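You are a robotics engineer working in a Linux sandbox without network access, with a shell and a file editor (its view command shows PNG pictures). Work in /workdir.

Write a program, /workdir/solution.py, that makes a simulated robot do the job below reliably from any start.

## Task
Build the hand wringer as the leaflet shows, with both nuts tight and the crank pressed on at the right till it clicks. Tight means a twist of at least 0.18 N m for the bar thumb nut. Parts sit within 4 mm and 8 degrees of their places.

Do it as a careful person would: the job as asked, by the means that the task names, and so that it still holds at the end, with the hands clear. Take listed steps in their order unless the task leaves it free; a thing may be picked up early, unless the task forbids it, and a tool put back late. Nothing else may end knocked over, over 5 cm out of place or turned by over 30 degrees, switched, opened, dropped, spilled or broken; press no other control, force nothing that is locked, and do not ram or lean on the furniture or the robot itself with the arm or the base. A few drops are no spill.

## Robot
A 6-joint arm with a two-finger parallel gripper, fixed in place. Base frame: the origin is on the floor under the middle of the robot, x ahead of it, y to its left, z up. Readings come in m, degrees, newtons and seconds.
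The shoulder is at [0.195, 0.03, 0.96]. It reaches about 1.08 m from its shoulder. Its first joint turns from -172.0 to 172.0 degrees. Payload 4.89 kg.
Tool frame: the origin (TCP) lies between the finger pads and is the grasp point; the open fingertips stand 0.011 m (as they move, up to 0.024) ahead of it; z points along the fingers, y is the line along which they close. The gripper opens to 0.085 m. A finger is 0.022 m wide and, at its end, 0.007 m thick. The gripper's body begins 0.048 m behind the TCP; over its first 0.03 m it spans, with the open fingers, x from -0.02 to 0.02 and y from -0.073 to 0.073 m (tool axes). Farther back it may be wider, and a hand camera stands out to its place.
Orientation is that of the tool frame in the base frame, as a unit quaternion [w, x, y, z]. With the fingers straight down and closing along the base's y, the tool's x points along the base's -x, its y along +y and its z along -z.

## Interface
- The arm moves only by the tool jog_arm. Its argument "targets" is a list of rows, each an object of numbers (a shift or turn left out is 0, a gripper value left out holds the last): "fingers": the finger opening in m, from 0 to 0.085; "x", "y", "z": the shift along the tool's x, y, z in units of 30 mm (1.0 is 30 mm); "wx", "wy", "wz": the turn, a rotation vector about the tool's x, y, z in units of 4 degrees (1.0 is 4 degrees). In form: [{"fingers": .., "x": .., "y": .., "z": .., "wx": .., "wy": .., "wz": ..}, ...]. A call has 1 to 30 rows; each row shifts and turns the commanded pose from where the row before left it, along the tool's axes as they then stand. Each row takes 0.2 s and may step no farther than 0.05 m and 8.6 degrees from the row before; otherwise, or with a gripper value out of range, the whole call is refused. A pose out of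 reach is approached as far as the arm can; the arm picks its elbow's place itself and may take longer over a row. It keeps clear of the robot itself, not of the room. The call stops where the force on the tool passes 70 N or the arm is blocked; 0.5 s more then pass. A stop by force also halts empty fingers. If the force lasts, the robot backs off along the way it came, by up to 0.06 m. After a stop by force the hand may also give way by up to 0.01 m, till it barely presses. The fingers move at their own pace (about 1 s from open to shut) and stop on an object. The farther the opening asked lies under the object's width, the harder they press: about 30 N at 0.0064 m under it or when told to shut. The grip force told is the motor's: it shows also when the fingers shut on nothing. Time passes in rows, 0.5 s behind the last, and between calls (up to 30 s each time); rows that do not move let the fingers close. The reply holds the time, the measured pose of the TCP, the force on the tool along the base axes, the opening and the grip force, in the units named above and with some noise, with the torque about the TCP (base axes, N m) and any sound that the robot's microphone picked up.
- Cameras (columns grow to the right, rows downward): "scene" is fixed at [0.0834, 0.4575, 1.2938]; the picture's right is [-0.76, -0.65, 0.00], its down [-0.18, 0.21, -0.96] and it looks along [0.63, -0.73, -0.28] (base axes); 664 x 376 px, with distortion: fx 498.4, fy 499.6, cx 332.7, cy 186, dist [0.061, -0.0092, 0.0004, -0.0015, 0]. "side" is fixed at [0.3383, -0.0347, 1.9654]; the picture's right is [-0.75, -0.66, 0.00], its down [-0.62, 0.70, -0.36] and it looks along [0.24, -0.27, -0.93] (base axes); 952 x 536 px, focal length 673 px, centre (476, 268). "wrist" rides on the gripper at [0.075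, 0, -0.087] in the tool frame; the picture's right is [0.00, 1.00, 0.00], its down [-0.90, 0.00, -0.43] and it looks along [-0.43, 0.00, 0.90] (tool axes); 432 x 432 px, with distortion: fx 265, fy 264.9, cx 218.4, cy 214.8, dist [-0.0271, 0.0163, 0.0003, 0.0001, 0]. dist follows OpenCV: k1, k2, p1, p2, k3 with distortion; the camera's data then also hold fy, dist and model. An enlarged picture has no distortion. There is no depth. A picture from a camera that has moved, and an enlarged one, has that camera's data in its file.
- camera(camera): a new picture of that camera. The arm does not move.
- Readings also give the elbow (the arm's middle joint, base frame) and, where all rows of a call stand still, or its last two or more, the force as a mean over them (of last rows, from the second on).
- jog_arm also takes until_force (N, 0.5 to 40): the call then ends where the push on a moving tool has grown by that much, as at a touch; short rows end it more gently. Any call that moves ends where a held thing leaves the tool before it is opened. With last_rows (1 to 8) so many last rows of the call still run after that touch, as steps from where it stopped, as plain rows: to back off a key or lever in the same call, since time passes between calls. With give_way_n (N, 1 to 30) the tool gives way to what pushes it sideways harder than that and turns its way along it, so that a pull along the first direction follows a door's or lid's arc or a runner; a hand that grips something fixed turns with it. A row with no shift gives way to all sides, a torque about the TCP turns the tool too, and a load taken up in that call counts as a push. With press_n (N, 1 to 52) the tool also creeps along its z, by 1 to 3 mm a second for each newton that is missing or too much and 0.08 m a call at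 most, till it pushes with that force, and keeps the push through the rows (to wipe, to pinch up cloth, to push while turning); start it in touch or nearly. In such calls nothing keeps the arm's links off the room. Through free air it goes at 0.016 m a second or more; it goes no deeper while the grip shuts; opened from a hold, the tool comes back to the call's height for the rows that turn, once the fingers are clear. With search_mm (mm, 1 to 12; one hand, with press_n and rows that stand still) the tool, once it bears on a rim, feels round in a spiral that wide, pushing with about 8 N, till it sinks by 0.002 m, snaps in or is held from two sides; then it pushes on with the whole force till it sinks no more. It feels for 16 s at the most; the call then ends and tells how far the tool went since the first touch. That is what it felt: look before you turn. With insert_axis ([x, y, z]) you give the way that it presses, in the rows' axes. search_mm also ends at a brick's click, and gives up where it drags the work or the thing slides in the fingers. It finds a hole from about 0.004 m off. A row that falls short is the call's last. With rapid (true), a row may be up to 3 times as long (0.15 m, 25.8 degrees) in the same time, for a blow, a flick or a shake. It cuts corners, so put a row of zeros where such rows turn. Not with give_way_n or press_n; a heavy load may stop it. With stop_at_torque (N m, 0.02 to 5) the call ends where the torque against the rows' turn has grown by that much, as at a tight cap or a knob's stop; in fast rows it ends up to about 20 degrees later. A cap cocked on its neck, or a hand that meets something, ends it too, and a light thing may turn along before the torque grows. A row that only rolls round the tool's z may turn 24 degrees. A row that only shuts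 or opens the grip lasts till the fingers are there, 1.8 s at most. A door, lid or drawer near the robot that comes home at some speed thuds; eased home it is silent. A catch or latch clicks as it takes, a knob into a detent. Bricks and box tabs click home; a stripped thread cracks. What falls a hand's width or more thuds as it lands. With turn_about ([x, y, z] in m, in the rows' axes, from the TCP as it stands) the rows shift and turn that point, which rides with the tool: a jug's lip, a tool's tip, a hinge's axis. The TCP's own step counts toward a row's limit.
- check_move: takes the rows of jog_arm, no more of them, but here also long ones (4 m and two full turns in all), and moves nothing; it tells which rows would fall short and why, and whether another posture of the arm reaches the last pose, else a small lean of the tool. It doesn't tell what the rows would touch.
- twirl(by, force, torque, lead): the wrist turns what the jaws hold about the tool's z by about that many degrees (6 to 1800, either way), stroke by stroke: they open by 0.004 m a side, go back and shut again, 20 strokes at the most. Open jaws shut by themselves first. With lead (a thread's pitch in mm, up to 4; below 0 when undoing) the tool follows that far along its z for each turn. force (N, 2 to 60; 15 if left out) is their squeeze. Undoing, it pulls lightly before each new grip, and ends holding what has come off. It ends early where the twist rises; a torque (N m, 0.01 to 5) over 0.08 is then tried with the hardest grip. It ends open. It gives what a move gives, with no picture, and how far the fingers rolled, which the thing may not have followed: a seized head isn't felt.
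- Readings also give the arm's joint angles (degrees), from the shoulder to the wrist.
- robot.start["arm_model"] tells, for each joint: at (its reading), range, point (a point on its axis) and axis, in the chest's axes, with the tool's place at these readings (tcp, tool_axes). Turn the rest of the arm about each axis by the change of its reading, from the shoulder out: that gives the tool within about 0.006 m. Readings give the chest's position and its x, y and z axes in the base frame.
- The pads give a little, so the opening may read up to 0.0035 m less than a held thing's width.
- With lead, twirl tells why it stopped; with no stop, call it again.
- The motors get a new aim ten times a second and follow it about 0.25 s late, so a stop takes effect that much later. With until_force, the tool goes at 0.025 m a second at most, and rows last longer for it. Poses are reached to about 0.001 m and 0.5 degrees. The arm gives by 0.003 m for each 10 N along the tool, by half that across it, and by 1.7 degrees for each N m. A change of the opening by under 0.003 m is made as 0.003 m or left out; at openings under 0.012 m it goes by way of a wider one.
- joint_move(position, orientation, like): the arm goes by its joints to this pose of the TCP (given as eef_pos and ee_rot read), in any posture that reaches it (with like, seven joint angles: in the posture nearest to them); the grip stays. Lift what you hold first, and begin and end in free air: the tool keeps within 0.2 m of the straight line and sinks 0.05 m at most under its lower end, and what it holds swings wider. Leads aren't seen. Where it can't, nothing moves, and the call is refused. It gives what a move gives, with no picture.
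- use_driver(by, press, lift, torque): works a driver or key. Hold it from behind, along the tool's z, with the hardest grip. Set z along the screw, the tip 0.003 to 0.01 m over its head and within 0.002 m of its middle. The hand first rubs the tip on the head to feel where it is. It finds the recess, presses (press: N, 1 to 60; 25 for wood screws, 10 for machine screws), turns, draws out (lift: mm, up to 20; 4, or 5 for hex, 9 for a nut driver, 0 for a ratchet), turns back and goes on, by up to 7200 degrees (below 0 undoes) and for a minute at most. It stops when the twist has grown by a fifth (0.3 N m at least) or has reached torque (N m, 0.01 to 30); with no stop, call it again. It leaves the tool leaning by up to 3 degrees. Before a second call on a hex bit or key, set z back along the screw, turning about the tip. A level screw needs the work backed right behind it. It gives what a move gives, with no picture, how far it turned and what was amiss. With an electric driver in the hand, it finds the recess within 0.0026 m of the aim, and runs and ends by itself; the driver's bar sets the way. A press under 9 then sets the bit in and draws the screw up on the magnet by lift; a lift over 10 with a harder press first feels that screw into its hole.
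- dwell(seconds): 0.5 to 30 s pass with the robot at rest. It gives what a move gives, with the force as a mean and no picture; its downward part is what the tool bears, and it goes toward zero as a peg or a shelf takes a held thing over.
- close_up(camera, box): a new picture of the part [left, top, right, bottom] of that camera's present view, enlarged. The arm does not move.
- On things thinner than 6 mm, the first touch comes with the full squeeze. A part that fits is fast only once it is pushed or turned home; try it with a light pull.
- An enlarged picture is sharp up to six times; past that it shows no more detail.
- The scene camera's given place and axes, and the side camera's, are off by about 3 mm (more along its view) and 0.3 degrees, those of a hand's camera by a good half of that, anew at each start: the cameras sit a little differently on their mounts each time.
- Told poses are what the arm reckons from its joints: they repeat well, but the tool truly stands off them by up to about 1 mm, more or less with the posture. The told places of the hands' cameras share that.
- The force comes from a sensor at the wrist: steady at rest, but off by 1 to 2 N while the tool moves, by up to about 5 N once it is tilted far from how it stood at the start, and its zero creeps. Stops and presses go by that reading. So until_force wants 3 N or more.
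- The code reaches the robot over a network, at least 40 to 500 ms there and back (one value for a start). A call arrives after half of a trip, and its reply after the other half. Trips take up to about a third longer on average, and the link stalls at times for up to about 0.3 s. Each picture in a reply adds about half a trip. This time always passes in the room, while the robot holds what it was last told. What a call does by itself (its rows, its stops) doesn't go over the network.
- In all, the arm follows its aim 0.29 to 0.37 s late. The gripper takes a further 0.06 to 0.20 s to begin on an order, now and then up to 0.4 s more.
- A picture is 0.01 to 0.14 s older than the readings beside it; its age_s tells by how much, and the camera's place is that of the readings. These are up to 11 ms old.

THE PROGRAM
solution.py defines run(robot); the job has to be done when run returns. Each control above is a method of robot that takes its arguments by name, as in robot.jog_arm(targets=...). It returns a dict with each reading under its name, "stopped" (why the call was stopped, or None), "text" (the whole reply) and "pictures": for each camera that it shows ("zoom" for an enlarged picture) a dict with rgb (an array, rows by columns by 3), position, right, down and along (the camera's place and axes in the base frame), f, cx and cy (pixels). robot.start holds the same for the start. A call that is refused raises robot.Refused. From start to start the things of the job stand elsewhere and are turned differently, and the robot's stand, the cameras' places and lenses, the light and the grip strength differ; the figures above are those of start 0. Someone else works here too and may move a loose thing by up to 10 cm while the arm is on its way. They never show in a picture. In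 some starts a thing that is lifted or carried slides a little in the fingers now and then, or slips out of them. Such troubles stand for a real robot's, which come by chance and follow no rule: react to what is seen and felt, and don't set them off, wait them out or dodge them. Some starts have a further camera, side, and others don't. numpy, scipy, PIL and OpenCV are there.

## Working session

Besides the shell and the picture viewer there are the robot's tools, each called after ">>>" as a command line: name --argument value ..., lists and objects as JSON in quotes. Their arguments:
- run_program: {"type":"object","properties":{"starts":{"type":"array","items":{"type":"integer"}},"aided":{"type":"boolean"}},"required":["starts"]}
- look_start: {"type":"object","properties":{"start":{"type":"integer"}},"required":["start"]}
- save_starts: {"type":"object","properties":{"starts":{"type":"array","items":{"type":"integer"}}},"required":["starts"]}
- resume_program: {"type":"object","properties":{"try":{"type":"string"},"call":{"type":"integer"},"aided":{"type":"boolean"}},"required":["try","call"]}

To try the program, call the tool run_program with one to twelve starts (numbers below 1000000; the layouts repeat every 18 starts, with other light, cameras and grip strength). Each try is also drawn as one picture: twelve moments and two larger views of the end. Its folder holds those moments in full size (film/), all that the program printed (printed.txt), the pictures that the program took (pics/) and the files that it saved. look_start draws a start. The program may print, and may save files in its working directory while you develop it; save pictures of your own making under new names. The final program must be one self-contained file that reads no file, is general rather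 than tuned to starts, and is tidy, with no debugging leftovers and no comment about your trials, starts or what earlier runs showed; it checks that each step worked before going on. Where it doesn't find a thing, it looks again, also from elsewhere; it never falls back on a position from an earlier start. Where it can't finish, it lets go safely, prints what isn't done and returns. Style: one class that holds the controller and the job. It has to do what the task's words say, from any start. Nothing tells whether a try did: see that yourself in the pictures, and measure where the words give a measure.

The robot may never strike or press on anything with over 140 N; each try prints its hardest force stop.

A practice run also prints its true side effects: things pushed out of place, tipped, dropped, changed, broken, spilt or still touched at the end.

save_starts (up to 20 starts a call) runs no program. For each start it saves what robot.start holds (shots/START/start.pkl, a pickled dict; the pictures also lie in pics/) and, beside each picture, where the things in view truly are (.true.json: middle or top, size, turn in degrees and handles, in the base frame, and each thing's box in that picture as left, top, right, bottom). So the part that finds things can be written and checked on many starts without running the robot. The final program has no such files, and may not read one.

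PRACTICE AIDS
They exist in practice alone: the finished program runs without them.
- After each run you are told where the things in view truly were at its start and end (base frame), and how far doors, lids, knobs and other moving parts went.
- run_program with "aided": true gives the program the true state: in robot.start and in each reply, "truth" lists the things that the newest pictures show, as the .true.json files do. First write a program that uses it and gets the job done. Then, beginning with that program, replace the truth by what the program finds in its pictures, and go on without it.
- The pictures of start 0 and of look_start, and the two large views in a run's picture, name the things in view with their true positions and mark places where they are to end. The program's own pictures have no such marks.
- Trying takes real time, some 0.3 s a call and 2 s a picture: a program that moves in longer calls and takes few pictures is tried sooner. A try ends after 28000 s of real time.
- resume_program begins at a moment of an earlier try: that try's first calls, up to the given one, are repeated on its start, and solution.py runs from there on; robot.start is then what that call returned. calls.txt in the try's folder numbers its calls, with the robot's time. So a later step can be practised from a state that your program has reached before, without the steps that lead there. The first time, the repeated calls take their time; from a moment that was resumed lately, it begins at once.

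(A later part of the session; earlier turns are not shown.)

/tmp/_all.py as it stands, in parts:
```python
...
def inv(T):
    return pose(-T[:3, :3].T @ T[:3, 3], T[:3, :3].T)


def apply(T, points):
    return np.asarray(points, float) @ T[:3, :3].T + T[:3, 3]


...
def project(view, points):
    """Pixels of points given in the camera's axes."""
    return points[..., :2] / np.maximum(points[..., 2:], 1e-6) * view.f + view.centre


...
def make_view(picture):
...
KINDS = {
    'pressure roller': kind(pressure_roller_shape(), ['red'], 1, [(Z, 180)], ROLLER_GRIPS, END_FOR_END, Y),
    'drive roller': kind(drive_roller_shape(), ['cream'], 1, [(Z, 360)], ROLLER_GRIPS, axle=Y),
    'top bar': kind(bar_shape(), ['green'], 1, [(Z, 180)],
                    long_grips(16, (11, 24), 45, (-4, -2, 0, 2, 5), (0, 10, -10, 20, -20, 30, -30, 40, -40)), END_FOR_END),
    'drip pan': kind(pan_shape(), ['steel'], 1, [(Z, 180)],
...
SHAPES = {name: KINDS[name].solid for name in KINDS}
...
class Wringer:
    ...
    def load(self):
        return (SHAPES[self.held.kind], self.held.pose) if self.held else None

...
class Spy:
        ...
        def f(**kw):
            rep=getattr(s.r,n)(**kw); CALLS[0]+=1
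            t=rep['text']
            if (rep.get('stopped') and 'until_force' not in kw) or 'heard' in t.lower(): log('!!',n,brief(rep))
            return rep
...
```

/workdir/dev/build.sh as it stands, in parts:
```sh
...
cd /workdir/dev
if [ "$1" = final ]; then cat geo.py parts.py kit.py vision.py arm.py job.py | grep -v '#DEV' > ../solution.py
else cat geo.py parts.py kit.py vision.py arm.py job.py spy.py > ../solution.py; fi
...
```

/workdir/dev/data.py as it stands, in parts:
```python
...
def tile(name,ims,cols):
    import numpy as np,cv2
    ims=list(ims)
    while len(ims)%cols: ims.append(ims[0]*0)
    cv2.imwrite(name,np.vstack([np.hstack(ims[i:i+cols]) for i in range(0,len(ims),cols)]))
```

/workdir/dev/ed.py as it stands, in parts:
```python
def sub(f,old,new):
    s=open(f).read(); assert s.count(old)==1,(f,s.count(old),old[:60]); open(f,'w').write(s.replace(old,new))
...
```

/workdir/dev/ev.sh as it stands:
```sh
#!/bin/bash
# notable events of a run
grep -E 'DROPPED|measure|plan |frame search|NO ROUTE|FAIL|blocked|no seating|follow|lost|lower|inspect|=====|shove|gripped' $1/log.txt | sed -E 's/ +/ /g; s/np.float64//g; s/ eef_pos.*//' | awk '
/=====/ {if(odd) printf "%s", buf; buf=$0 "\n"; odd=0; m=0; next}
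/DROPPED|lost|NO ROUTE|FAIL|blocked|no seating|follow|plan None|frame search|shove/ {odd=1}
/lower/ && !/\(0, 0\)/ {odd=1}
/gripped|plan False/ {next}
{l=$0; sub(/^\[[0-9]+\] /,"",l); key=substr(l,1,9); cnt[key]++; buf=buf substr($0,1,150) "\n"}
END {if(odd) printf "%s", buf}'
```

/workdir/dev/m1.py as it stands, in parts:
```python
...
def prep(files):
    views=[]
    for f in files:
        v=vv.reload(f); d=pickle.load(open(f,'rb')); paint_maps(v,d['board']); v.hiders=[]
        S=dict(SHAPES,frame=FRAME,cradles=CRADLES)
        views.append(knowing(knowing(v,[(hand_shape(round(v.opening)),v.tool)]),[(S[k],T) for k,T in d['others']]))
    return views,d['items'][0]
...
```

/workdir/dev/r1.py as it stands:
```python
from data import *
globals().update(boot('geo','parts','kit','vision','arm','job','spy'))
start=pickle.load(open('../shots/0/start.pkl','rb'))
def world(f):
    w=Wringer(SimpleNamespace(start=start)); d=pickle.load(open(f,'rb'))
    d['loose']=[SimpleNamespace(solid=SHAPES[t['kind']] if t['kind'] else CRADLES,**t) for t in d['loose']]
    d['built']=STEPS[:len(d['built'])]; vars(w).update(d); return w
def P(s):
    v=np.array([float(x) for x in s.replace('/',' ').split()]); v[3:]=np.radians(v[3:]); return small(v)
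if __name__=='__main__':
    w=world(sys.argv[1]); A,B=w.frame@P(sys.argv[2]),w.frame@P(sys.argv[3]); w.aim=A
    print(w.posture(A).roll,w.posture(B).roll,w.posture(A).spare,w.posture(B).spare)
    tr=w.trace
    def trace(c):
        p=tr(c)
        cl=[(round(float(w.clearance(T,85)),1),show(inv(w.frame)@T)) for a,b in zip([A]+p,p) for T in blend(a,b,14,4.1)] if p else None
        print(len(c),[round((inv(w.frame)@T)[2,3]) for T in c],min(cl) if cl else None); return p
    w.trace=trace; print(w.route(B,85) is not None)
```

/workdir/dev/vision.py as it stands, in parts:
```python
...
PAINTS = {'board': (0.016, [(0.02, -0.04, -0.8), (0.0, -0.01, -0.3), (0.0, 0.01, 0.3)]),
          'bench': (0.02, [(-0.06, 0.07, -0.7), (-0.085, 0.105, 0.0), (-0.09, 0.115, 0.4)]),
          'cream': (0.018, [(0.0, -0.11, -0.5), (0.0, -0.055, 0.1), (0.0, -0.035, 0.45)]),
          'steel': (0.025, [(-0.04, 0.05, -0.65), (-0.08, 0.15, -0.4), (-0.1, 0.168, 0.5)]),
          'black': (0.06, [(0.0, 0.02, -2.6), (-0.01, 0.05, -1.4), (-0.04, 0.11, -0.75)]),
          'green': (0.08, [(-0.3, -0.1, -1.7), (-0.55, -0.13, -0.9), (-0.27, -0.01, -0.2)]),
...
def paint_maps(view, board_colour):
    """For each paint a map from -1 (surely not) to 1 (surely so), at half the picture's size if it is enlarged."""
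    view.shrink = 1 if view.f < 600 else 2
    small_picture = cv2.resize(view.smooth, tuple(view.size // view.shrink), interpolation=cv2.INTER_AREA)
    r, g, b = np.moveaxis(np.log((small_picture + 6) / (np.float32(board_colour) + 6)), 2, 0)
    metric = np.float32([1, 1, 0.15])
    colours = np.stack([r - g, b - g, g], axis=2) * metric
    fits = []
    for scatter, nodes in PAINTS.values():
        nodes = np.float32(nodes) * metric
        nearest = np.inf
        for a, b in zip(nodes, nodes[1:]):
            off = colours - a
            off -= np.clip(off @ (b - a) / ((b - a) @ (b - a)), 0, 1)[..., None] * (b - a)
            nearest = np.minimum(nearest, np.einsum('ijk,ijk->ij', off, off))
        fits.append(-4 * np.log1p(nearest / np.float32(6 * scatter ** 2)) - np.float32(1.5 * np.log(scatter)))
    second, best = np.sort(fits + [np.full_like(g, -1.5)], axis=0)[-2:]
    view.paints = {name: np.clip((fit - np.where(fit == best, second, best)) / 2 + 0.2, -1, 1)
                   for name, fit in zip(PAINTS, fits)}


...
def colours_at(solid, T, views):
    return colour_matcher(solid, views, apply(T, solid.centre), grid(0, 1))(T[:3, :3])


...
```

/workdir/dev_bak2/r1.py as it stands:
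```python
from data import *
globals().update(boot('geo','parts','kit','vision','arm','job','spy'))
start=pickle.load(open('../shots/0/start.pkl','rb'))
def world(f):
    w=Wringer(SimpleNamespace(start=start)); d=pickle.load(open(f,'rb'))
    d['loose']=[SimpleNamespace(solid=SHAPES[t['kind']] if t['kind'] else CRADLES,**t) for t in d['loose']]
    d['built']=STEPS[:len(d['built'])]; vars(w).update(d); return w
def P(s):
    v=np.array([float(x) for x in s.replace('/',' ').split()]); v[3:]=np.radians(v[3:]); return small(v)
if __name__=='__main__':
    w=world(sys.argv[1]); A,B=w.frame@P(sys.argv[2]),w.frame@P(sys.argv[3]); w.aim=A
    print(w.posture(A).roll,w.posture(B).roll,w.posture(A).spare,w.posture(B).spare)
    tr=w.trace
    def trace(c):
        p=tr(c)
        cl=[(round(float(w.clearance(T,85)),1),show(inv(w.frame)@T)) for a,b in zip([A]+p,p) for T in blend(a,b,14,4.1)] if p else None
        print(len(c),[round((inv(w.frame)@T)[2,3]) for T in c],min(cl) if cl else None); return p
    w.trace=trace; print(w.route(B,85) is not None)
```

```bash
cd /workdir; for s in 51 52 53 57 58; do echo "#### $s"; dev/ev.sh runs/023_start$s | cut -c1-130 | head -60; done
```

```text
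#### 51
[14] ===== drip pan 26.3
[32] measure drip pan 3 0.59 0.73 (-151.9 37.9 -1.7 / 0.0 0.0 -0.2) -1.7
[57] lower drip pan (0, 0) drop 0 short 39.3 [-1.2 0.8 0.3] [-0.2, -0.21, -0.07] True
[60] lower drip pan (0, 0.7) drop 0 short 40.0 [ 0.8 0.9 -1.3] [-0.18, 0.07, 0.04] True
[63] lower drip pan (0, -0.7) drop 0 short 35.4 [-0.3 0.9 -2.4] [-0.18, -0.07, 0.01] True
[66] lower drip pan (0.9, 0) drop 0 short 39.6 [-0.5 1.4 -0.4] [-0.29, -0.08, -0.02] True
[69] lower drip pan (-0.9, 0) drop 0 short 37.0 [-0.2 -0.3 -2.8] [-0.05, -0.04, -0.02] True
[72] lower drip pan (0, 1.5) drop 0 short 39.3 [-0.5 0.8 -1.3] [-0.2, -0.07, 0.0] True
[75] lower drip pan (0, -1.5) drop 0 short 39.2 [ 0. -1.2 -2.5] [-0.33, -0.03, 0.09] True
[78] lower drip pan (1, 1) drop 0 short 39.8 [-0.3 0.8 0.3] [-0.11, -0.02, 0.02] True
[81] lower drip pan (-1, -1) drop 0 short 39.7 [ 0.4 0.9 -1.5] [-0.14, 0.04, 0.02] True
[84] lower drip pan (1, -1) drop 0 short 39.3 [-0.8 1.1 0. ] [-0.25, -0.13, 0.0] True
[87] lower drip pan (-1, 1) drop 0 short 39.4 [-0.1 2. -0.2] [-0.25, 0.0, 0.01] True
[105] lower drip pan (0, 0) drop 0 short 40.4 [-0.1 0.3 1.2] [0.23, 0.08, 0.06] True
[108] lower drip pan (0, 0.7) drop 0 short 41.0 [-0.4 0.2 0.9] [0.16, -0.01, 0.04] True
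[111] lower drip pan (0, -0.7) drop 0 short 41.7 [-0.2 0.7 -0.6] [-0.05, -0.03, 0.05] True
[114] lower drip pan (0.9, 0) drop 0 short 41.0 [0. 0.5 0.4] [0.0, 0.01, 0.05] True
[117] lower drip pan (-0.9, 0) drop 0 short 40.8 [ 0. -0.6 0.1] [0.01, 0.0, 0.06] True
[120] lower drip pan (0, 1.5) drop 0 short 41.0 [ 0.2 0.6 -0.2] [-0.1, 0.04, -0.02] True
[123] lower drip pan (0, -1.5) drop 0 short 41.1 [ 1.3 -3.5 -0.9] [0.04, 0.04, 0.03] True
[126] lower drip pan (1, 1) drop 0 short 41.0 [0.3 0. 0.8] [0.15, 0.07, 0.02] True
[129] lower drip pan (-1, -1) drop 0 short 41.1 [ 0.6 -2.7 -0.4] [0.05, -0.01, 0.01] True
[132] lower drip pan (1, -1) drop 0 short 41.0 [-0.6 -0.2 -1.3] [0.1, -0.05, 0.05] True
[135] lower drip pan (-1, 1) drop 0 short 41.2 [ 0.1 0.4 -1.6] [-0.03, 0.01, 0.01] True
[152] follow frame [0.86, 0.83] (0.2 0.1 -0.2 / -0.0 -0.1 0.1)
[158] measure drip pan 3 0.56 0.78 (-82.0 -245.6 -0.3 / 0.2 0.1 159.7) -0.6
[184] lower drip pan (0, 0) drop 0 short 1.3 [-0.5 0.3 -1.3] [-0.11, -0.1, 0.02] True
[192] inspect drip pan 3 0.64 855 (-0.7 0.7 0.6 / 0.1 0.3 0.1) 1.0
[433] ===== left thumb nut 865.7
[439] measure thumb nut 3 0.77 0.63 (10.5 -283.4 7.8 / -0.9 1.3 5.1) 0.8
[449] !! jog_arm
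[449] lost
[467] measure thumb nut 3 0.78 0.64 (12.5 -284.6 8.3 / 0.2 0.2 -3.9) 1.5
[502] inspect left thumb nut 3 0.58 430 (-0.3 0.2 0.8 / 0.1 -0.2 -0.0) 0.8
#### 52
[14] ===== drip pan 21.3
[32] measure drip pan 3 0.72 0.74 (-197.4 -79.4 -0.8 / -1.7 0.2 173.9) -1.4
[55] lower drip pan (0, 0) drop 0 short 4.0 [ 0.5 1.2 -0.7] [-0.23, 0.11, 0.0] True
[59] lower drip pan (0, 0.7) drop 0 short 4.1 [-0.5 -1. -1.5] [-0.1, 0.0, 0.0] True
[63] lower drip pan (0, -0.7) drop 0 short 0.1 [-0.4 0.5 -1.9] [-0.12, -0.09, 0.0] True
[71] inspect drip pan 3 0.6 818 (-0.2 -0.1 -0.1 / 0.1 0.1 0.3) 0.5
[206] ===== left pressure block 361.0
[212] measure pressure block 3 0.66 0.93 (-20.2 159.8 0.1 / -0.1 -0.1 -5.0) 0.0
[230] lower left pressure block (0, 0) drop 0 short 34.9 [ 0.7 -0.4 1.8] [0.04, 0.12, 0.03] True
[233] lower left pressure block (0, 0.7) drop 0 short 34.8 [0.7 0.1 0.9] [-0.01, 0.07, 0.01] True
[236] lower left pressure block (0, -0.7) drop 0 short 34.5 [0.4 0. 0.1] [-0.04, 0.07, -0.01] True
[239] lower left pressure block (0.9, 0) drop 0 short 34.8 [ 0.2 -0.2 1.1] [0.01, 0.04, 0.01] True
[244] lower left pressure block (-0.9, 0) drop 0 short -0.7 [0.8 0.2 1.6] [-0.06, 0.08, -0.01] True
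[252] inspect left pressure block 3 0.85 495 (-0.7 0.2 -0.4 / -0.2 -0.3 0.1) 1.0
#### 53
[14] ===== drip pan 22.7
[32] measure drip pan 3 0.7 0.74 (-173.4 29.7 -1.4 / 0.3 0.5 -2.6) -2.1
[41] measure drip pan 3 0.29 0.24 (-136.5 -5.5 18.7 / 7.1 2.2 5.6) 7.2
[65] frame search drip pan 6 [(0.44, '(-118.3 -27.5 3.2 / -0.0 -0.1 0.1)'), (0.04, '(-67.9 18.0 73.2 / -0.1 -0.0 112.6)'), (0.3, '
[71] measure drip pan 3 0.44 0.68 (-117.1 -29.2 -1.0 / -0.0 -2.0 -2.2) -2.5
[97] lower drip pan (0, 0) drop 0 short 2.4 [ 0.1 -0.2 -2.7] [0.09, -0.01, 0.01] True
[105] inspect drip pan 3 0.64 817 (-0.6 -0.4 -0.3 / 0.0 0.2 -0.1) 0.8
[176] ===== drive roller 361.8
[182] measure drive roller 3 0.27 0.19 (41.0 209.3 19.1 / 0.0 -0.6 0.0) 0.1
[200] measure drive roller 3 0.26 0.2 (38.9 210.8 21.2 / 0.5 -0.4 0.5) 1.5
[212] frame search drive roller 6 [(0.38, '(-4.0 182.9 20.2 / -0.0 -0.0 90.1)')]
[218] measure drive roller 3 0.26 0.16 (45.5 209.0 19.2 / 0.5 -0.3 -22.8) -0.6
[236] measure drive roller 3 0.66 0.77 (-72.3 320.0 22.6 / -5.1 4.9 89.9) 3.4
[254] lower drive roller (0, 0) drop 0 short 2.2 [-0.4 1.2 -0.8] [-0.22, -0.07, -0.01] True
[262] inspect drive roller 3 0.88 393 (-0.0 0.1 -0.3 / -0.2 0.0 -0.1) 0.7
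[297] ===== left pressure block 605.5
[321] frame search pressure block 6 [(0.31, '(-52.0 151.5 0.1 / -0.0 -0.1 20.1)'), (0.05, '(-53.5 150.0 10.1 / -0.0 -0.1 20.1)'), 
[327] measure pressure block 3 0.55 0.9 (-52.1 151.0 0.3 / 0.0 -0.1 25.8) 0.2
[349] lower left pressure block (0, 0) drop 0 short 0.9 [ 0. -1.1 -1.2] [0.14, 0.1, -0.08] True
[357] inspect left pressure block 3 0.8 462 (-0.3 -0.1 -0.3 / -0.0 -1.1 -0.0) 1.0
[357] ===== right pressure block 717.3
[357] NO ROUTE (-98.8 -21.7 291.8 / -68.7 151.2 9.0) (136.1 -144.2 168.9 / -50.3 -157.8 -6.6) [15.0, (14.5)]
[363] measure pressure block 3 0.71 0.93 (92.4 -118.0 0.3 / 0.0 0.1 169.0) 0.3
[386] lower right pressure block (0, 0) drop 0 short -0.1 [ 0.1 -0.5 -0.1] [0.09, 0.02, 0.03] True
[394] inspect right pressure block 3 0.89 480 (-0.3 -0.2 0.1 / 0.0 -0.4 0.4) 0.6
#### 57
[14] ===== drip pan 21.0
[32] measure drip pan 3 0.71 0.71 (-148.1 -62.8 -2.2 / 0.3 0.1 12.3) -2.7
[58] lower drip pan (0, 0) drop 0 short 5.0 [-0.1 -0.2 -1.2] [-0.01, 0.08, -0.04] True
[62] lower drip pan (0, 0.7) drop 0 short 0.6 [ 0.4 0.5 -0.4] [-0.1, 0.03, -0.03] True
[70] inspect drip pan 3 0.67 856 (-0.3 -0.8 -0.3 / -0.1 0.2 -0.1) 0.9
[311] ===== left thumb nut 528.8
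[317] measure thumb nut 3 0.77 0.68 (-128.4 -291.3 7.0 / 0.4 -0.3 -0.5) 0.1
[327] !! jog_arm
[327] lost
[345] measure thumb nut 3 0.65 0.82 (-129.9 -282.5 12.6 / 70.6 -59.2 24.0) -0.6
[345] plan True 582.1
[365] measure thumb nut 3 0.79 0.66 (-49.6 -243.6 7.4 / -0.4 0.8 2.7) 0.5
[375] !! jog_arm
[375] lost
[393] measure thumb nut 3 0.78 0.64 (-58.7 -273.3 7.3 / 0.7 -0.2 -1.0) 0.4
[426] inspect left thumb nut 3 0.59 428 (-0.1 0.2 0.6 / 0.2 -0.2 -0.0) 0.6
[465] ===== crank 1091.0
[471] measure crank 3 0.8 0.83 (-196.2 -211.5 11.9 / 37.6 -79.3 43.0) -0.1
[471] plan True 1099.0
[491] measure crank 3 0.8 0.87 (-162.8 -248.1 -0.3 / -64.2 -77.1 77.2) -0.3
[500] no seating
[500] no seating
[513] follow frame [0.88, 0.85] (-0.2 0.1 -0.0 / -0.0 -0.0 -0.0)
[519] measure crank 3 0.8 0.91 (-132.6 -222.6 -0.2 / -89.0 15.6 -16.1) -0.3
[627] follow frame [0.88, 0.84] (-0.1 0.1 -0.0 / -0.0 -0.0 -0.0)
[633] measure crank 3 0.79 0.9 (-129.5 -215.4 0.0 / -89.1 15.3 -15.8) -0.0
[641] !! jog_arm
[641] lost
[659] measure crank 3 0.78 0.91 (-126.8 -204.1 -0.0 / -89.1 14.7 -15.1) -0.1
[687] inspect crank 3 0.83 395 (0.1 -0.6 -0.0 / -0.1 0.5 -0.4) 0.9
#### 58
[14] ===== drip pan 19.0
[32] measure drip pan 3 0.73 0.76 (-157.9 -49.7 -0.2 / 0.7 0.1 134.8) -0.9
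[42] no seating
[42] no seating
[55] follow frame [0.86, 0.84] (0.1 0.2 -0.2 / -0.0 -0.0 -0.0)
[61] measure drip pan 3 0.72 0.76 (-52.3 -208.1 -1.3 / 0.1 -0.3 39.7) -1.7
[71] no seating
[71] no seating
[84] follow frame [0.86, 0.84] (-0.1 0.2 -0.1 / -0.0 -0.0 0.0)
[90] measure drip pan 3 0.63 0.73 (-50.2 -207.7 0.4 / 0.0 -0.8 0.0) -0.5
[116] lower drip pan (0, 0) drop 0 short 5.9 [-0.5 0. -1.6] [-0.07, -0.08, 0.02] True
[120] lower drip pan (0, 0.7) drop 0 short 1.4 [-0.5 0.1 -1.1] [-0.13, -0.13, 0.01] True
[128] inspect drip pan 3 0.64 850 (-0.2 0.8 -0.2 / 0.2 0.3 0.2) 0.9
[193] ===== drive roller 318.8
[200] measure drive roller 3 0.63 0.67 (-71.6 320.1 23.4 / 5.7 -5.8 89.9) 3.9
[216] lower drive roller (0, 0) drop 0 short 24.1 [-0.8 -0.6 -1.7] [0.19, -0.1, -0.01] True
[219] lower drive roller (0, 0.7) drop 0 short 24.6 [-0.7 -0.5 -2. ] [0.18, -0.11, -0.03] True
[224] lower drive roller (0, -0.7) drop 0 short 1.9 [-0.5 0. -1.9] [-0.02, -0.05, 0.01] True
[232] inspect drive roller 3 0.84 389 (-0.5 -0.6 0.4 / -0.1 -0.0 -0.1) 0.9
[303] ===== right pressure block 487.2
[309] measure pressure block 3 0.72 0.91 (50.5 159.9 0.5 / -0.1 -0.2 85.0) 0.1
[328] lower right pressure block (0, 0) drop 0 short 6.6 [-0.5 0.2 0.9] [-0.02, -0.07, 0.02] True
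[332] lower right pressure block (0, 0.7) drop 0 short 6.6 [-0.3 0.5 1.2] [-0.06, -0.09, 0.02] True
[336] lower right pressure block (0, -0.7) drop 0 short 6.2 [1.3 3. 0.6] [-0.08, -0.07, 0.05] True
[340] lower right pressure block (0.9, 0) drop 0 short -0.1 [0.3 0.9 1.8] [-0.02, -0.11, 0.05] True
[348] inspect right pressure block 3 0.91 515 (-0.5 -0.9 0.1 / 0.2 -0.1 -0.0) 1.2
[417] ===== right thumb nut 820.3
[423] measure thumb nut 3 0.71 0.73 (125.8 -263.6 -4.6 / -179.6 -5.8 -0.4) 0.4
[423] plan True 829.8
[443] measure thumb nut 3 0.74 0.86 (-142.3 -68.2 13.2 / -77.9 -63.4 -75.0) -0.3
[443] plan True 867.7
[463] measure thumb nut 3 0.78 0.67 (-138.5 -70.2 7.6 / 0.1 0.2 7.0) 0.4
[473] !! jog_arm
[473] lost
[491] measure thumb nut 3 0.78 0.65 (-138.1 -70.6 7.7 / 0.0 0.6 -26.4) 0.4
[524] inspect right thumb nut 3 0.56 492 (-0.0 -0.3 0.7 / -0.1 -0.3 0.0) 0.7
[524] ===== crank 1137.7
[530] measure crank 3 0.79 0.83 (-223.5 -223.2 11.9 / 33.2 -81.2 38.2) -0.1
[530] plan True 1147.4
[550] measure crank 3 0.82 0.84 (-169.2 -261.7 12.1 / 56.9 -71.2 64.4) -0.2
[550] plan True 1191.7
[570] measure crank 3 0.79 0.88 (-161.6 -249.3 0.1 / -64.4 -76.8 76.7) -0.3
[578] !! jog_arm
[578] lost
[596] measure crank 3 0.78 0.89 (-168.1 -249.3 0.5 / -66.3 -74.1 74.2) 0.1
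[621] inspect crank 3 0.86 442 (-0.2 -0.7 -0.1 / -0.1 -0.0 -0.2) 0.8
```

```bash
cd /workdir; f(){ awk -v a=$2 -v b=$3 '{n=substr($1,2)+0; if(n>=a&&n<=b) print}' runs/023_start$1/log.txt | sed -E 's/ +/ /g; s/np.float64//g' | cut -c1-${4:-260}; }; echo 51; f 51 439 449 420; echo 57; f 57 317 327 420;  f 57 365 375 420; f 57 633 641 420; echo 58; f 58 463 473 420; f 58 570 578 420; sed -n '440,450p' runs/023_start51/calls.txt | cut -c1-200
```

```text
51
[439] measure thumb nut 3 0.77 0.63 (10.5 -283.4 7.8 / -0.9 1.3 5.1) 0.8
[439] plan False 878.1
[442] last look 0.66 172 (-0.6 0.4 0.9 / 0.2 -0.1 0.0) grip (0.0 0.0 19.9 / 0.0 180.0 0.0) 40
[445] gripped 24.4 [-0.6 0.9 0.4]
[448] held [0.62, 0.52, 0.62, 0.39, 0.52] 112 (-0.2 0.2 0.7 / -0.0 -0.5 0.0) 24.4
[449] !! jog_arm eef_pos: [0.6562, -0.4713, 1.1255] | ft_force: [-0.8, 1.1, 0.5] | moment: [-0.14, -0.14, -0.01] | opening: 0.0 | finger_force: 20.7 | heard: thud | stopped in row 7: the held thing left the tool; the commanded pose is now the measured one
[449] lost eef_pos: [0.6562, -0.4713, 1.1255] | ft_force: [-0.8, 1.1, 0.5] | moment: [-0.14, -0.14, -0.01] | opening: 0.0 | finger_force: 20.7 | heard: thud | stopped in row 7: the held thing left the tool; the commanded pose is now the measured one
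57
[317] measure thumb nut 3 0.77 0.68 (-128.4 -291.3 7.0 / 0.4 -0.3 -0.5) 0.1
[317] plan False 538.5
[320] last look 0.61 172 (0.0 0.4 0.6 / 0.1 -0.1 -0.0) grip (0.0 0.0 19.9 / 0.0 180.0 0.0) 40
[323] gripped 24.8 [-0.8 1. 0. ]
[326] held [0.63, 0.33, 0.6, 0.41, 0.43] 117 (-1.3 -0.1 -0.0 / 0.0 -0.4 0.0) 24.8
[327] !! jog_arm eef_pos: [0.4973, -0.4499, 1.0731] | ft_force: [0.3, 0.7, -0.1] | moment: [-0.11, 0.04, 0.0] | opening: 0.0 | finger_force: 26.5 | heard: thud | stopped in row 6: the held thing left the tool; the commanded pose is now the measured one
[327] lost eef_pos: [0.4973, -0.4499, 1.0731] | ft_force: [0.3, 0.7, -0.1] | moment: [-0.11, 0.04, 0.0] | opening: 0.0 | finger_force: 26.5 | heard: thud | stopped in row 6: the held thing left the tool; the commanded pose is now the measured one
[365] measure thumb nut 3 0.79 0.66 (-49.6 -243.6 7.4 / -0.4 0.8 2.7) 0.5
[365] plan False 623.7
[368] last look 0.67 172 (0.0 0.1 1.2 / 0.2 -0.0 -0.0) grip (0.0 0.0 19.9 / 0.0 180.0 0.0) 40
[371] gripped 24.4 [ 0. -0.2 0.7]
[374] held [0.6, 0.44, 0.61, 0.45, 0.33] 110 (0.3 -0.1 1.3 / 0.1 -0.9 -0.0) 24.4
[375] !! jog_arm eef_pos: [0.5593, -0.3862, 1.1272] | ft_force: [-0.8, 0.8, 1.0] | moment: [-0.1, -0.12, -0.03] | opening: 0.0 | finger_force: 30.5 | heard: thud | stopped in row 8: the held thing left the tool; the commanded pose is now the measured one
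[375] lost eef_pos: [0.5593, -0.3862, 1.1272] | ft_force: [-0.8, 0.8, 1.0] | moment: [-0.1, -0.12, -0.03] | opening: 0.0 | finger_force: 30.5 | heard: thud | stopped in row 8: the held thing left the tool; the commanded pose is now the measured one
[633] measure crank 3 0.79 0.9 (-129.5 -215.4 0.0 / -89.1 15.3 -15.8) -0.0
[633] plan False 1363.0
[636] last look 0.92 166 (0.8 0.6 -0.1 / -0.4 0.2 0.1) grip (0.0 -27.8 10.0 / -90.7 -90.7 -52.4) 38
[639] gripped 24.1 [-0.6 0.1 -0.2]
[641] !! jog_arm eef_pos: [0.473, -0.4558, 0.9589] | ft_force: [-0.4, -0.1, -1.5] | moment: [-0.07, 0.03, -0.05] | opening: 0.0 | finger_force: 16.4 | stopped in row 1: the held thing left the tool; the commanded pose is now the measured one
[641] lost eef_pos: [0.473, -0.4558, 0.9589] | ft_force: [-0.4, -0.1, -1.5] | moment: [-0.07, 0.03, -0.05] | opening: 0.0 | finger_force: 16.4 | stopped in row 1: the held thing left the tool; the commanded pose is now the measured one
58
[463] measure thumb nut 3 0.78 0.67 (-138.5 -70.2 7.6 / 0.1 0.2 7.0) 0.4
[463] plan False 901.2
[466] last look 0.67 172 (-0.2 0.3 1.1 / 0.0 -0.0 -0.0) grip (0.0 0.0 19.9 / 0.0 180.0 0.0) 40
[469] gripped 25.0 [-0.8 0.1 0.3]
[472] held [0.14, 0.22, 0.24, 0.21, 0.2] 118 (-12.2 0.0 -7.8 / -0.0 31.0 0.0) 25.3
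[473] !! jog_arm eef_pos: [0.4126, -0.4695, 0.9564] | ft_force: [-0.5, 0.2, 0.3] | moment: [-0.03, -0.08, 0.01] | opening: 0.0 | finger_force: 26.3 | stopped in row 1: the held thing left the tool; the commanded pose is now the measured one
[473] lost eef_pos: [0.4126, -0.4695, 0.9564] | ft_force: [-0.5, 0.2, 0.3] | moment: [-0.03, -0.08, 0.01] | opening: 0.0 | finger_force: 26.3 | stopped in row 1: the held thing left the tool; the commanded pose is now the measured one
[570] measure crank 3 0.79 0.88 (-161.6 -249.3 0.1 / -64.4 -76.8 76.7) -0.3
[570] plan False 1230.2
[573] last look 0.92 121 (-0.4 0.7 -0.4 / -0.3 -0.1 0.1) grip (0.0 -23.1 15.8 / -110.4 -110.4 -29.6) 38
[576] gripped 24.0 [-0.4 -0.8 0. ]
[578] !! jog_arm eef_pos: [0.3735, -0.6512, 0.9541] | ft_force: [-0.2, -0.6, -1.0] | moment: [0.08, -0.2, 0.07] | opening: 0.0 | finger_force: 16.3 | stopped in row 1: the held thing left the tool; the commanded pose is now the measured one
[578] lost eef_pos: [0.3735, -0.6512, 0.9541] | ft_force: [-0.2, -0.6, -1.0] | moment: [0.08, -0.2, 0.07] | opening: 0.0 | finger_force: 16.3 | stopped in row 1: the held thing left the tool; the commanded pose is now the measured one
440 883.1 s jog_arm
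441 887.5 s jog_arm
442 888.0 s close_up
443 889.5 s jog_arm
444 892.1 s jog_arm
445 894.0 s jog_arm
446 896.0 s jog_arm
447 897.4 s jog_arm
448 897.9 s close_up
449 901.2 s jog_arm
450 904.1 s jog_arm
```

```bash
cd /workdir/dev; export OMP_NUM_THREADS=1; cat vv.py; cat m1.py; python vv.py 3 1 ../runs/023_start65/v149*.pkl ../runs/023_start53/v182*.pkl
```

```text
from data import *
globals().update(boot('geo','parts','kit','vision'))
S=dict(SHAPES,frame=FRAME,cradles=CRADLES)
def reload(f):
    d=pickle.load(open(f,'rb')); v=loadv(f); v.eye=d['eye']; v.items=[(S[k],T) for k,T in d['items']]; v.others=[(S[k],T) for k,T in d['others']]; v.kinds=[k for k,T in d['items']]; return v
if __name__=='__main__':
    cols,sc=int(sys.argv[1]),float(sys.argv[2]); ims=[]
    for f in sys.argv[3:]:
        v=reload(f); hand=[(hand_shape(round(v.opening)),v.tool)]
        im=draw(v,[],sc)
        for i,it in enumerate(v.items):
            hid=hand+[o for o in v.others+v.items if not (o[0] is it[0] and np.linalg.norm(o[1][:3,3]-it[1][:3,3])<8)]
            l=outline(it[0],inv(v.eye)@it[1],v,[(s,inv(v.eye)@P) for s,P in hid],spacing=3/sc)
            for p in l.pixels:
                q=np.round((p+0.5)*sc-0.5).astype(int); im[q[1]:q[1]+1,q[0]:q[0]+1]=((255,255,0),(255,0,255))[i%2]
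        cv2.putText(im,v.name,(2,11),0,0.4,(0,0,255),1); ims.append(im)
    tile('/workdir/my/a.png',ims,cols)
from r1 import *
import vv
def prep(files):
    views=[]
    for f in files:
        v=vv.reload(f); d=pickle.load(open(f,'rb')); paint_maps(v,d['board']); v.hiders=[]
        S=dict(SHAPES,frame=FRAME,cradles=CRADLES)
        views.append(knowing(knowing(v,[(hand_shape(round(v.opening)),v.tool)]),[(S[k],T) for k,T in d['others']]))
    return views,d['items'][0]
if __name__=='__main__':
    views,(k,T)=prep(sys.argv[1:]); solid=SHAPES[k]; F=[T for k_,T in pickle.load(open(sys.argv[1],'rb'))['others'] if k_=='frame'][0]
    under=np.r_[apply(T,solid.centre)[:2],apply(T,solid.hull)[:,2].min()]
    fits=rough_fit(solid,KINDS[k].rests,views,under,0.15*solid.radius+15,range(-12,13,4))
    for f in fits:
        r=refine(solid,f.pose,views,(4,3,2,1.3,.8)); print(round(f.score),round(f.colour,2),show(inv(F)@f.pose),round(r.edges,2),show(inv(F)@r.pose))
    ims=[np.uint8(127+127*np.dstack([cv2.resize(v.paints[p],(432,432))]*3)) for p in KINDS[k].paints for v in views]
    tile('/workdir/my/a.png',[cv2.resize(i,(250,250)) for i in ims],6)
```

View /workdir/my/a.png

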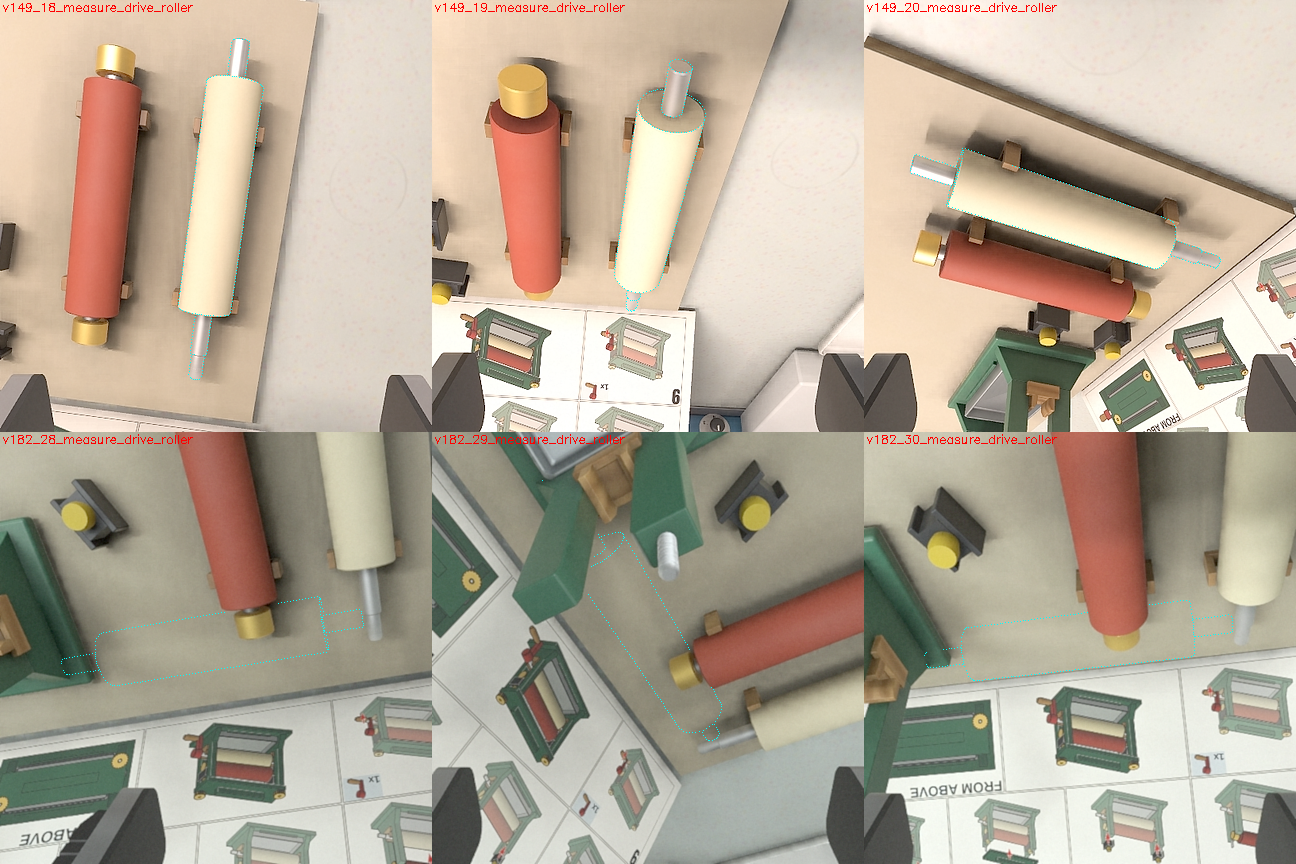

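```bash
cd /workdir; ls runs; ls runs/023_start65/pics | head -30; cat runs/023_start65/pics/$(ls runs/023_start65/pics | grep json | sed -n 10p); cat dev/r1.py; cat dev/data.py; du -sh runs; grep "survey drive" runs/0{15,17,23}*/log.txt | cut -c1-120 | awk '!s[$1]++'
```

```text
002_start2
003_start2
004_start16
005_start9
006_start1
007_start20
007_start22
007_start28
007_start30
007_start32
007_start35
008_start41
009_start41
010_start41
011_start41
012_start41
013_start41
014_start42
014_start43
014_start45
014_start46
015_start36
015_start37
015_start38
015_start40
015_start48
015_start50
016_start50
017_start39
017_start44
017_start47
017_start49
018_start39
019_start47
020_start47
021_start39
022_start39
023_start51
023_start52
023_start53
023_start57
023_start58
023_start65
000_scene.json
000_scene.png
000_side.json
000_side.png
000_wrist.json
000_wrist.png
002_zoom.json
002_zoom.png
004_zoom.json
004_zoom.png
007_zoom.json
007_zoom.png
009_zoom.json
009_zoom.png
012_zoom.json
012_zoom.png
014_zoom.json
014_zoom.png
017_zoom.json
017_zoom.png
020_zoom.json
020_zoom.png
021_zoom.json
021_zoom.png
023_zoom.json
023_zoom.png
024_zoom.json
024_zoom.png
027_zoom.json
027_zoom.png
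{"position": [0.6856, -0.2177, 1.3034], "right": [0.4986, -0.8668, -0.0002], "down": [-0.835, -0.4804, 0.2685], "along": [-0.2328, -0.1337, -0.9633], "f": 482.0, "cx": 199.1, "cy": 284.8, "age_s": 0.02}from data import *
globals().update(boot('geo','parts','kit','vision','arm','job','spy'))
start=pickle.load(open('../shots/0/start.pkl','rb'))
def world(f):
    w=Wringer(SimpleNamespace(start=start)); d=pickle.load(open(f,'rb'))
    d['loose']=[SimpleNamespace(solid=SHAPES[t['kind']] if t['kind'] else CRADLES,**t) for t in d['loose']]
    d['built']=STEPS[:len(d['built'])]; vars(w).update(d); return w
def P(s):
    v=np.array([float(x) for x in s.replace('/',' ').split()]); v[3:]=np.radians(v[3:]); return small(v)
if __name__=='__main__':
    w=world(sys.argv[1]); A,B=w.frame@P(sys.argv[2]),w.frame@P(sys.argv[3]); w.aim=A
    print(w.posture(A).roll,w.posture(B).roll,w.posture(A).spare,w.posture(B).spare)
    tr=w.trace
    def trace(c):
        p=tr(c)
        cl=[(round(float(w.clearance(T,85)),1),show(inv(w.frame)@T)) for a,b in zip([A]+p,p) for T in blend(a,b,14,4.1)] if p else None
        print(len(c),[round((inv(w.frame)@T)[2,3]) for T in c],min(cl) if cl else None); return p
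    w.trace=trace; print(w.route(B,85) is not None)
import sys,pickle,glob,os,time
G={}
def boot(*names):
    src=''.join(open('/workdir/dev/'+n+'.py').read() for n in names); open('/tmp/_all.py','w').write(src)
    exec(compile(src,'/tmp/_all.py','exec'),G); return G
def loadv(f,H=None):
    import numpy as np,cv2
    d=pickle.load(open(f,'rb')); v=G['SimpleNamespace'](**d)
    v.smooth=cv2.GaussianBlur(v.rgb.astype(np.float32),(0,0),0.8); v.tone=np.sqrt(v.smooth+4); v.name=f.split('/')[-1][:-4]
    v.eye=v.told@(np.eye(4) if H is None else H); return v
def draw(view,items,sc=1,hiders=()):
    import numpy as np,cv2
    im=cv2.resize(view.rgb[:,:,::-1],None,fx=sc,fy=sc,interpolation=cv2.INTER_CUBIC if sc>1 else cv2.INTER_AREA)
    im=(255*(im/255.)**0.7).astype(np.uint8)
    for solid,T in items:
        l=G['outline'](solid,G['inv'](view.eye)@T,view,[(s,G['inv'](view.eye)@P) for s,P in hiders],spacing=2.5/sc)
        for p,w in zip(l.pixels,l.weight):
            q=np.round((p+0.5)*sc-0.5).astype(int); im[q[1]:q[1]+1,q[0]:q[0]+1]=(255,255,0) if w==1 else (255,0,255)
    return im
def tile(name,ims,cols):
    import numpy as np,cv2
    ims=list(ims)
    while len(ims)%cols: ims.append(ims[0]*0)
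    cv2.imwrite(name,np.vstack([np.hstack(ims[i:i+cols]) for i in range(0,len(ims),cols)]))
2.6G	runs
runs/015_start36/log.txt:[24]   survey drive roller 0.51 (-83.8 320.8 23.0 / 0.1 -0.0 -90.1)
runs/015_start37/log.txt:[26]   survey drive roller 0.55 (-84.7 320.9 23.0 / 0.1 -0.1 -90.0)
runs/015_start38/log.txt:[26]   survey drive roller 0.54 (-84.8 320.8 23.0 / 0.1 0.1 -90.2)
runs/015_start40/log.txt:[26]   survey drive roller 0.54 (-84.7 320.6 23.0 / 0.2 0.2 -90.1)
runs/015_start48/log.txt:[26]   survey drive roller 0.58 (-85.2 320.1 23.0 / -0.1 -0.2 -90.0)
runs/015_start50/log.txt:[26]   survey drive roller 0.53 (-86.4 320.0 23.0 / 0.2 -0.1 -90.0)
runs/017_start39/log.txt:[26]   survey drive roller 0.56 (-84.2 320.8 23.0 / 0.1 -0.1 -90.1)
runs/017_start39/log.txt:[66]   survey drive roller 0.57 (-60.2 322.3 19.0 / -0.1 -0.1 89.9)
runs/017_start39/log.txt:[136]   survey drive roller 0.54 (-84.0 320.4 23.0 / 0.1 -0.1 -90.1)
runs/017_start39/log.txt:[258]   survey drive roller 0.47 (4.6 131.2 23.0 / -0.1 -0.1 89.9)
runs/017_start44/log.txt:[26]   survey drive roller 0.56 (-84.3 320.8 23.0 / 0.0 -0.2 -90.1)
runs/017_start44/log.txt:[93]   survey drive roller 0.57 (-84.6 320.8 23.0 / 0.0 -0.2 -90.1)
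runs/017_start44/log.txt:[159]   survey drive roller 0.6 (-63.7 319.6 23.0 / -0.2 -0.0 89.9)
runs/017_start44/log.txt:[278]   survey drive roller 0.57 (-82.0 320.4 23.0 / 0.0 -0.2 -90.1)
runs/017_start47/log.txt:[26]   survey drive roller 0.59 (-62.7 319.9 23.0 / -0.1 -0.0 90.1)
runs/017_start47/log.txt:[57]   survey drive roller 0.59 (-62.1 319.7 23.0 / -0.1 -0.0 90.1)
runs/017_start47/log.txt:[158]   survey drive roller 0.6 (-64.0 319.8 23.0 / -0.1 -0.0 90.1)
runs/017_start47/log.txt:[241]   survey drive roller 0.6 (-61.1 319.7 23.0 / -0.1 -0.0 90.1)
runs/017_start49/log.txt:[26]   survey drive roller 0.52 (-84.9 320.9 23.0 / 0.1 -0.0 -90.1)
runs/017_start49/log.txt:[57]   survey drive roller 0.56 (-61.9 318.6 23.0 / -0.0 -0.1 89.9)
runs/017_start49/log.txt:[198]   survey drive roller 0.17 (-35.7 162.4 23.0 / 0.1 0.0 -127.6)
runs/023_start51/log.txt:[26]   survey drive roller 0.55 (-84.5 320.9 23.0 / -0.0 0.0 -89.9)
runs/023_start52/log.txt:[26]   survey drive roller 0.52 (-86.1 320.1 23.0 / 0.1 -0.3 -90.0)
runs/023_start53/log.txt:[26]   survey drive roller 0.51 (-85.6 320.1 23.0 / 0.0 -0.0 -89.9)
runs/023_start53/log.txt:[53]   survey drive roller 0.48 (45.7 210.7 23.0 / -0.0 -0.1 0.1)
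runs/023_start53/log.txt:[194]   survey drive roller 0.51 (48.9 208.8 19.0 / -0.0 -0.1 0.1)
runs/023_start53/log.txt:[230]   survey drive roller 0.59 (-87.7 319.7 23.0 / 0.0 -0.0 -89.9)
runs/023_start57/log.txt:[26]   survey drive roller 0.56 (-84.3 320.8 23.0 / 0.1 -0.1 -90.1)
runs/023_start58/log.txt:[26]   survey drive roller 0.54 (-84.9 321.2 23.0 / 0.1 0.0 -90.1)
runs/023_start65/log.txt:[26]   survey drive roller 0.23 (-59.8 323.1 19.0 / -0.0 -0.1 90.1)
runs/023_start65/log.txt:[143]   survey drive roller 0.59 (-61.5 320.0 23.0 / -0.0 -0.1 90.1)
```

```bash
cd /workdir/dev; export OMP_NUM_THREADS=1; cat > s1.py <<'E'
from r1 import *
import json,re,cv2
def pic(f):
    j=json.load(open(f[:-4]+'.json')); j['rgb']=cv2.imread(f)[:,:,::-1]; return j
def surveys(run):
    """[(call, state file, views)] of each survey of a run"""
    log=open(run+'/log.txt').read()
    calls=sorted({int(m) for m in re.findall(r'\[(\d+)\]   survey',log)})
    states=sorted((int(re.findall(r'state(\d+)',f)[0]),f) for f in glob.glob(run+'/state*.pkl'))
    out=[]
    for c in calls:
        st=[f for n,f in states if n<=c][-1]
        fs=[f for f in sorted(glob.glob(run+'/pics/*_zoom.png')) if c-13<int(os.path.basename(f)[:3])<=c]
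        ps=[pic(f) for f in fs]; ps=[p for p in ps if abs(p['f']/ps[-1]['f']-1)<.002][-8:]
        out.append((c,st,ps))
    return out
def view_of(w,p):
    v=make_view(p); v.tool,v.opening=v.told@inv(w.mount),85.; v.eye=v.told@w.camera_error; return v
if __name__=='__main__':
  for run in sorted(glob.glob('../runs/01[457]*')+glob.glob('../runs/023*')):
    sv=surveys(run)
    c,st,ps=sv[0]; w=world(st); out=[]
    for p in ps:
        v=view_of(w,p)
        def at(pts):
            uv=project(v,apply(inv(v.eye)@w.frame,pts)).astype(int); ok=(uv>=0).all(1)&(uv<432).all(1)
            return v.smooth[uv[ok,1],uv[ok,0]]
        cr=at([(x,320,42) for x in range(-120,-10,5)]); b=at(list(product(range(-200,-70,20),range(-400,350,30),[0])))
        if len(cr)>10: out.append('cream '+str(np.median(cr,0).round()))
        if len(b)>20: out.append(str(np.median(b,0).round()[1]))
    print(run[8:],len(ps),*out)
E
python s1.py
```

```text
014_start42 4 150.0 cream [199. 189. 155.] 124.0 163.0 cream [168. 158. 129.] 128.0
014_start43 5 150.0 cream [178. 173. 148.] 119.0 169.0 cream [171. 166. 142.] 135.0 150.0
014_start45 4 162.0 cream [171. 159. 130.] 122.0 164.0 cream [165. 152. 123.] 135.0
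014_start46 5 144.0 cream [176. 168. 139.] 131.0 179.0 cream [166. 158. 129.] 139.0 150.0
015_start36 5 137.0 cream [157. 156. 134.] 109.0 152.0 cream [162. 161. 137.] 126.0 140.0
015_start37 4 167.0 cream [190. 186. 159.] 129.0 157.0 cream [174. 171. 145.] 139.0
015_start38 4 147.0 cream [177. 165. 131.] 118.0 139.0 cream [167. 156. 122.] 130.0
015_start40 5 162.0 cream [205. 196. 164.] 152.0 173.0 cream [168. 161. 131.] 146.0 164.0
015_start48 4 153.0 cream [180. 167. 128.] 128.0 151.0 cream [176. 163. 123.] 135.0
015_start50 4 127.0 cream [158. 148. 117.] 109.0 144.0 cream [135. 126.  97.] 110.0
017_start39 4 136.0 cream [188. 168. 133.] 116.0 135.0 cream [170. 151. 118.] 121.0
017_start44 4 150.0 cream [181. 168. 138.] 125.0 153.0 cream [163. 153. 123.] 134.0
017_start47 4 136.0 150.0 148.0 150.0
017_start49 4 145.0 cream [184. 179. 150.] 138.0 185.0 cream [160. 155. 128.] 133.0
023_start51 4 171.0 cream [208. 194. 158.] 133.0 186.0 cream [209. 194. 157.] 143.0
023_start52 4 150.0 cream [164. 157. 131.] 125.0 151.0 cream [152. 145. 119.] 132.0
023_start53 4 154.0 cream [185. 181. 149.] 139.0 175.0 cream [177. 174. 140.] 146.0
023_start57 4 152.0 cream [182. 183. 158.] 128.0 158.0 cream [176. 177. 152.] 145.0
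023_start58 5 159.0 cream [195. 188. 158.] 146.0 198.0 cream [170. 164. 133.] 147.0 153.0
023_start65 4 179.0 cream [254. 231. 183.] 156.0 205.0 cream [211. 182. 143.] 146.0
```

```bash
cd /workdir/dev; export OMP_NUM_THREADS=1; cp -r ../dev ../dev_bak3; sed -i 's/-1)<.002/-1)<.04/' s1.py; cat ed.py; python - <<'E'
from ed import *
sub('vision.py','''    r, g, b = np.moveaxis(np.log((small_picture + 6) / (np.float32(board_colour) + 6)), 2, 0)
    metric = np.float32([1, 1, 0.15])
    colours = np.stack([r - g, b - g, g], axis=2) * metric
    fits = []
    for scatter, nodes in PAINTS.values():
        nodes = np.float32(nodes) * metric
''','''    logs = np.log((small_picture + 6) / (np.float32(board_colour) + 6))
    burnt = small_picture > 248
    metric = np.float32([1, 1, 0.15])
    fits = []
    for scatter, nodes in PAINTS.values():
        tint = np.float32([nodes[-1][0], 0, nodes[-1][1]])
        r, g, b = np.moveaxis(np.where(burnt, (logs - tint).max(axis=2, keepdims=True) + tint, logs), 2, 0)
        colours = np.stack([r - g, b - g, g], axis=2) * metric
        nodes = np.float32(nodes) * metric
''')
E
cat > s2.py <<'E'
from m1 import *
import glob
ims=[]
for pat in sys.argv[1:]:
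    fs=sorted(glob.glob(pat)); t=time.time(); views,(k,T)=prep(fs)
    print(k,round(float(colours_at(SHAPES[k],T,views).colour),2),time.time()-t)
    ims+=[np.uint8(127+127*np.dstack([cv2.resize(v.paints[KINDS[k].paints[0]],(432,432))]*3)) for v in views]
tile('/workdir/my/a.png',[cv2.resize(i,(300,300)) for i in ims],3)
E
python s2.py '../runs/023_start65/v149*' '../runs/023_start53/v182*'
```

```text
def sub(f,old,new):
    s=open(f).read(); assert s.count(old)==1,(f,s.count(old),old[:60]); open(f,'w').write(s.replace(old,new))
def cut(f,a,b,new):
    s=open(f).read(); i=s.index(a); j=s.index(b,i); open(f,'w').write(s[:i]+new+s[j:])
drive roller 0.55 0.7198784351348877
drive roller 0.27 0.6845011711120605
```

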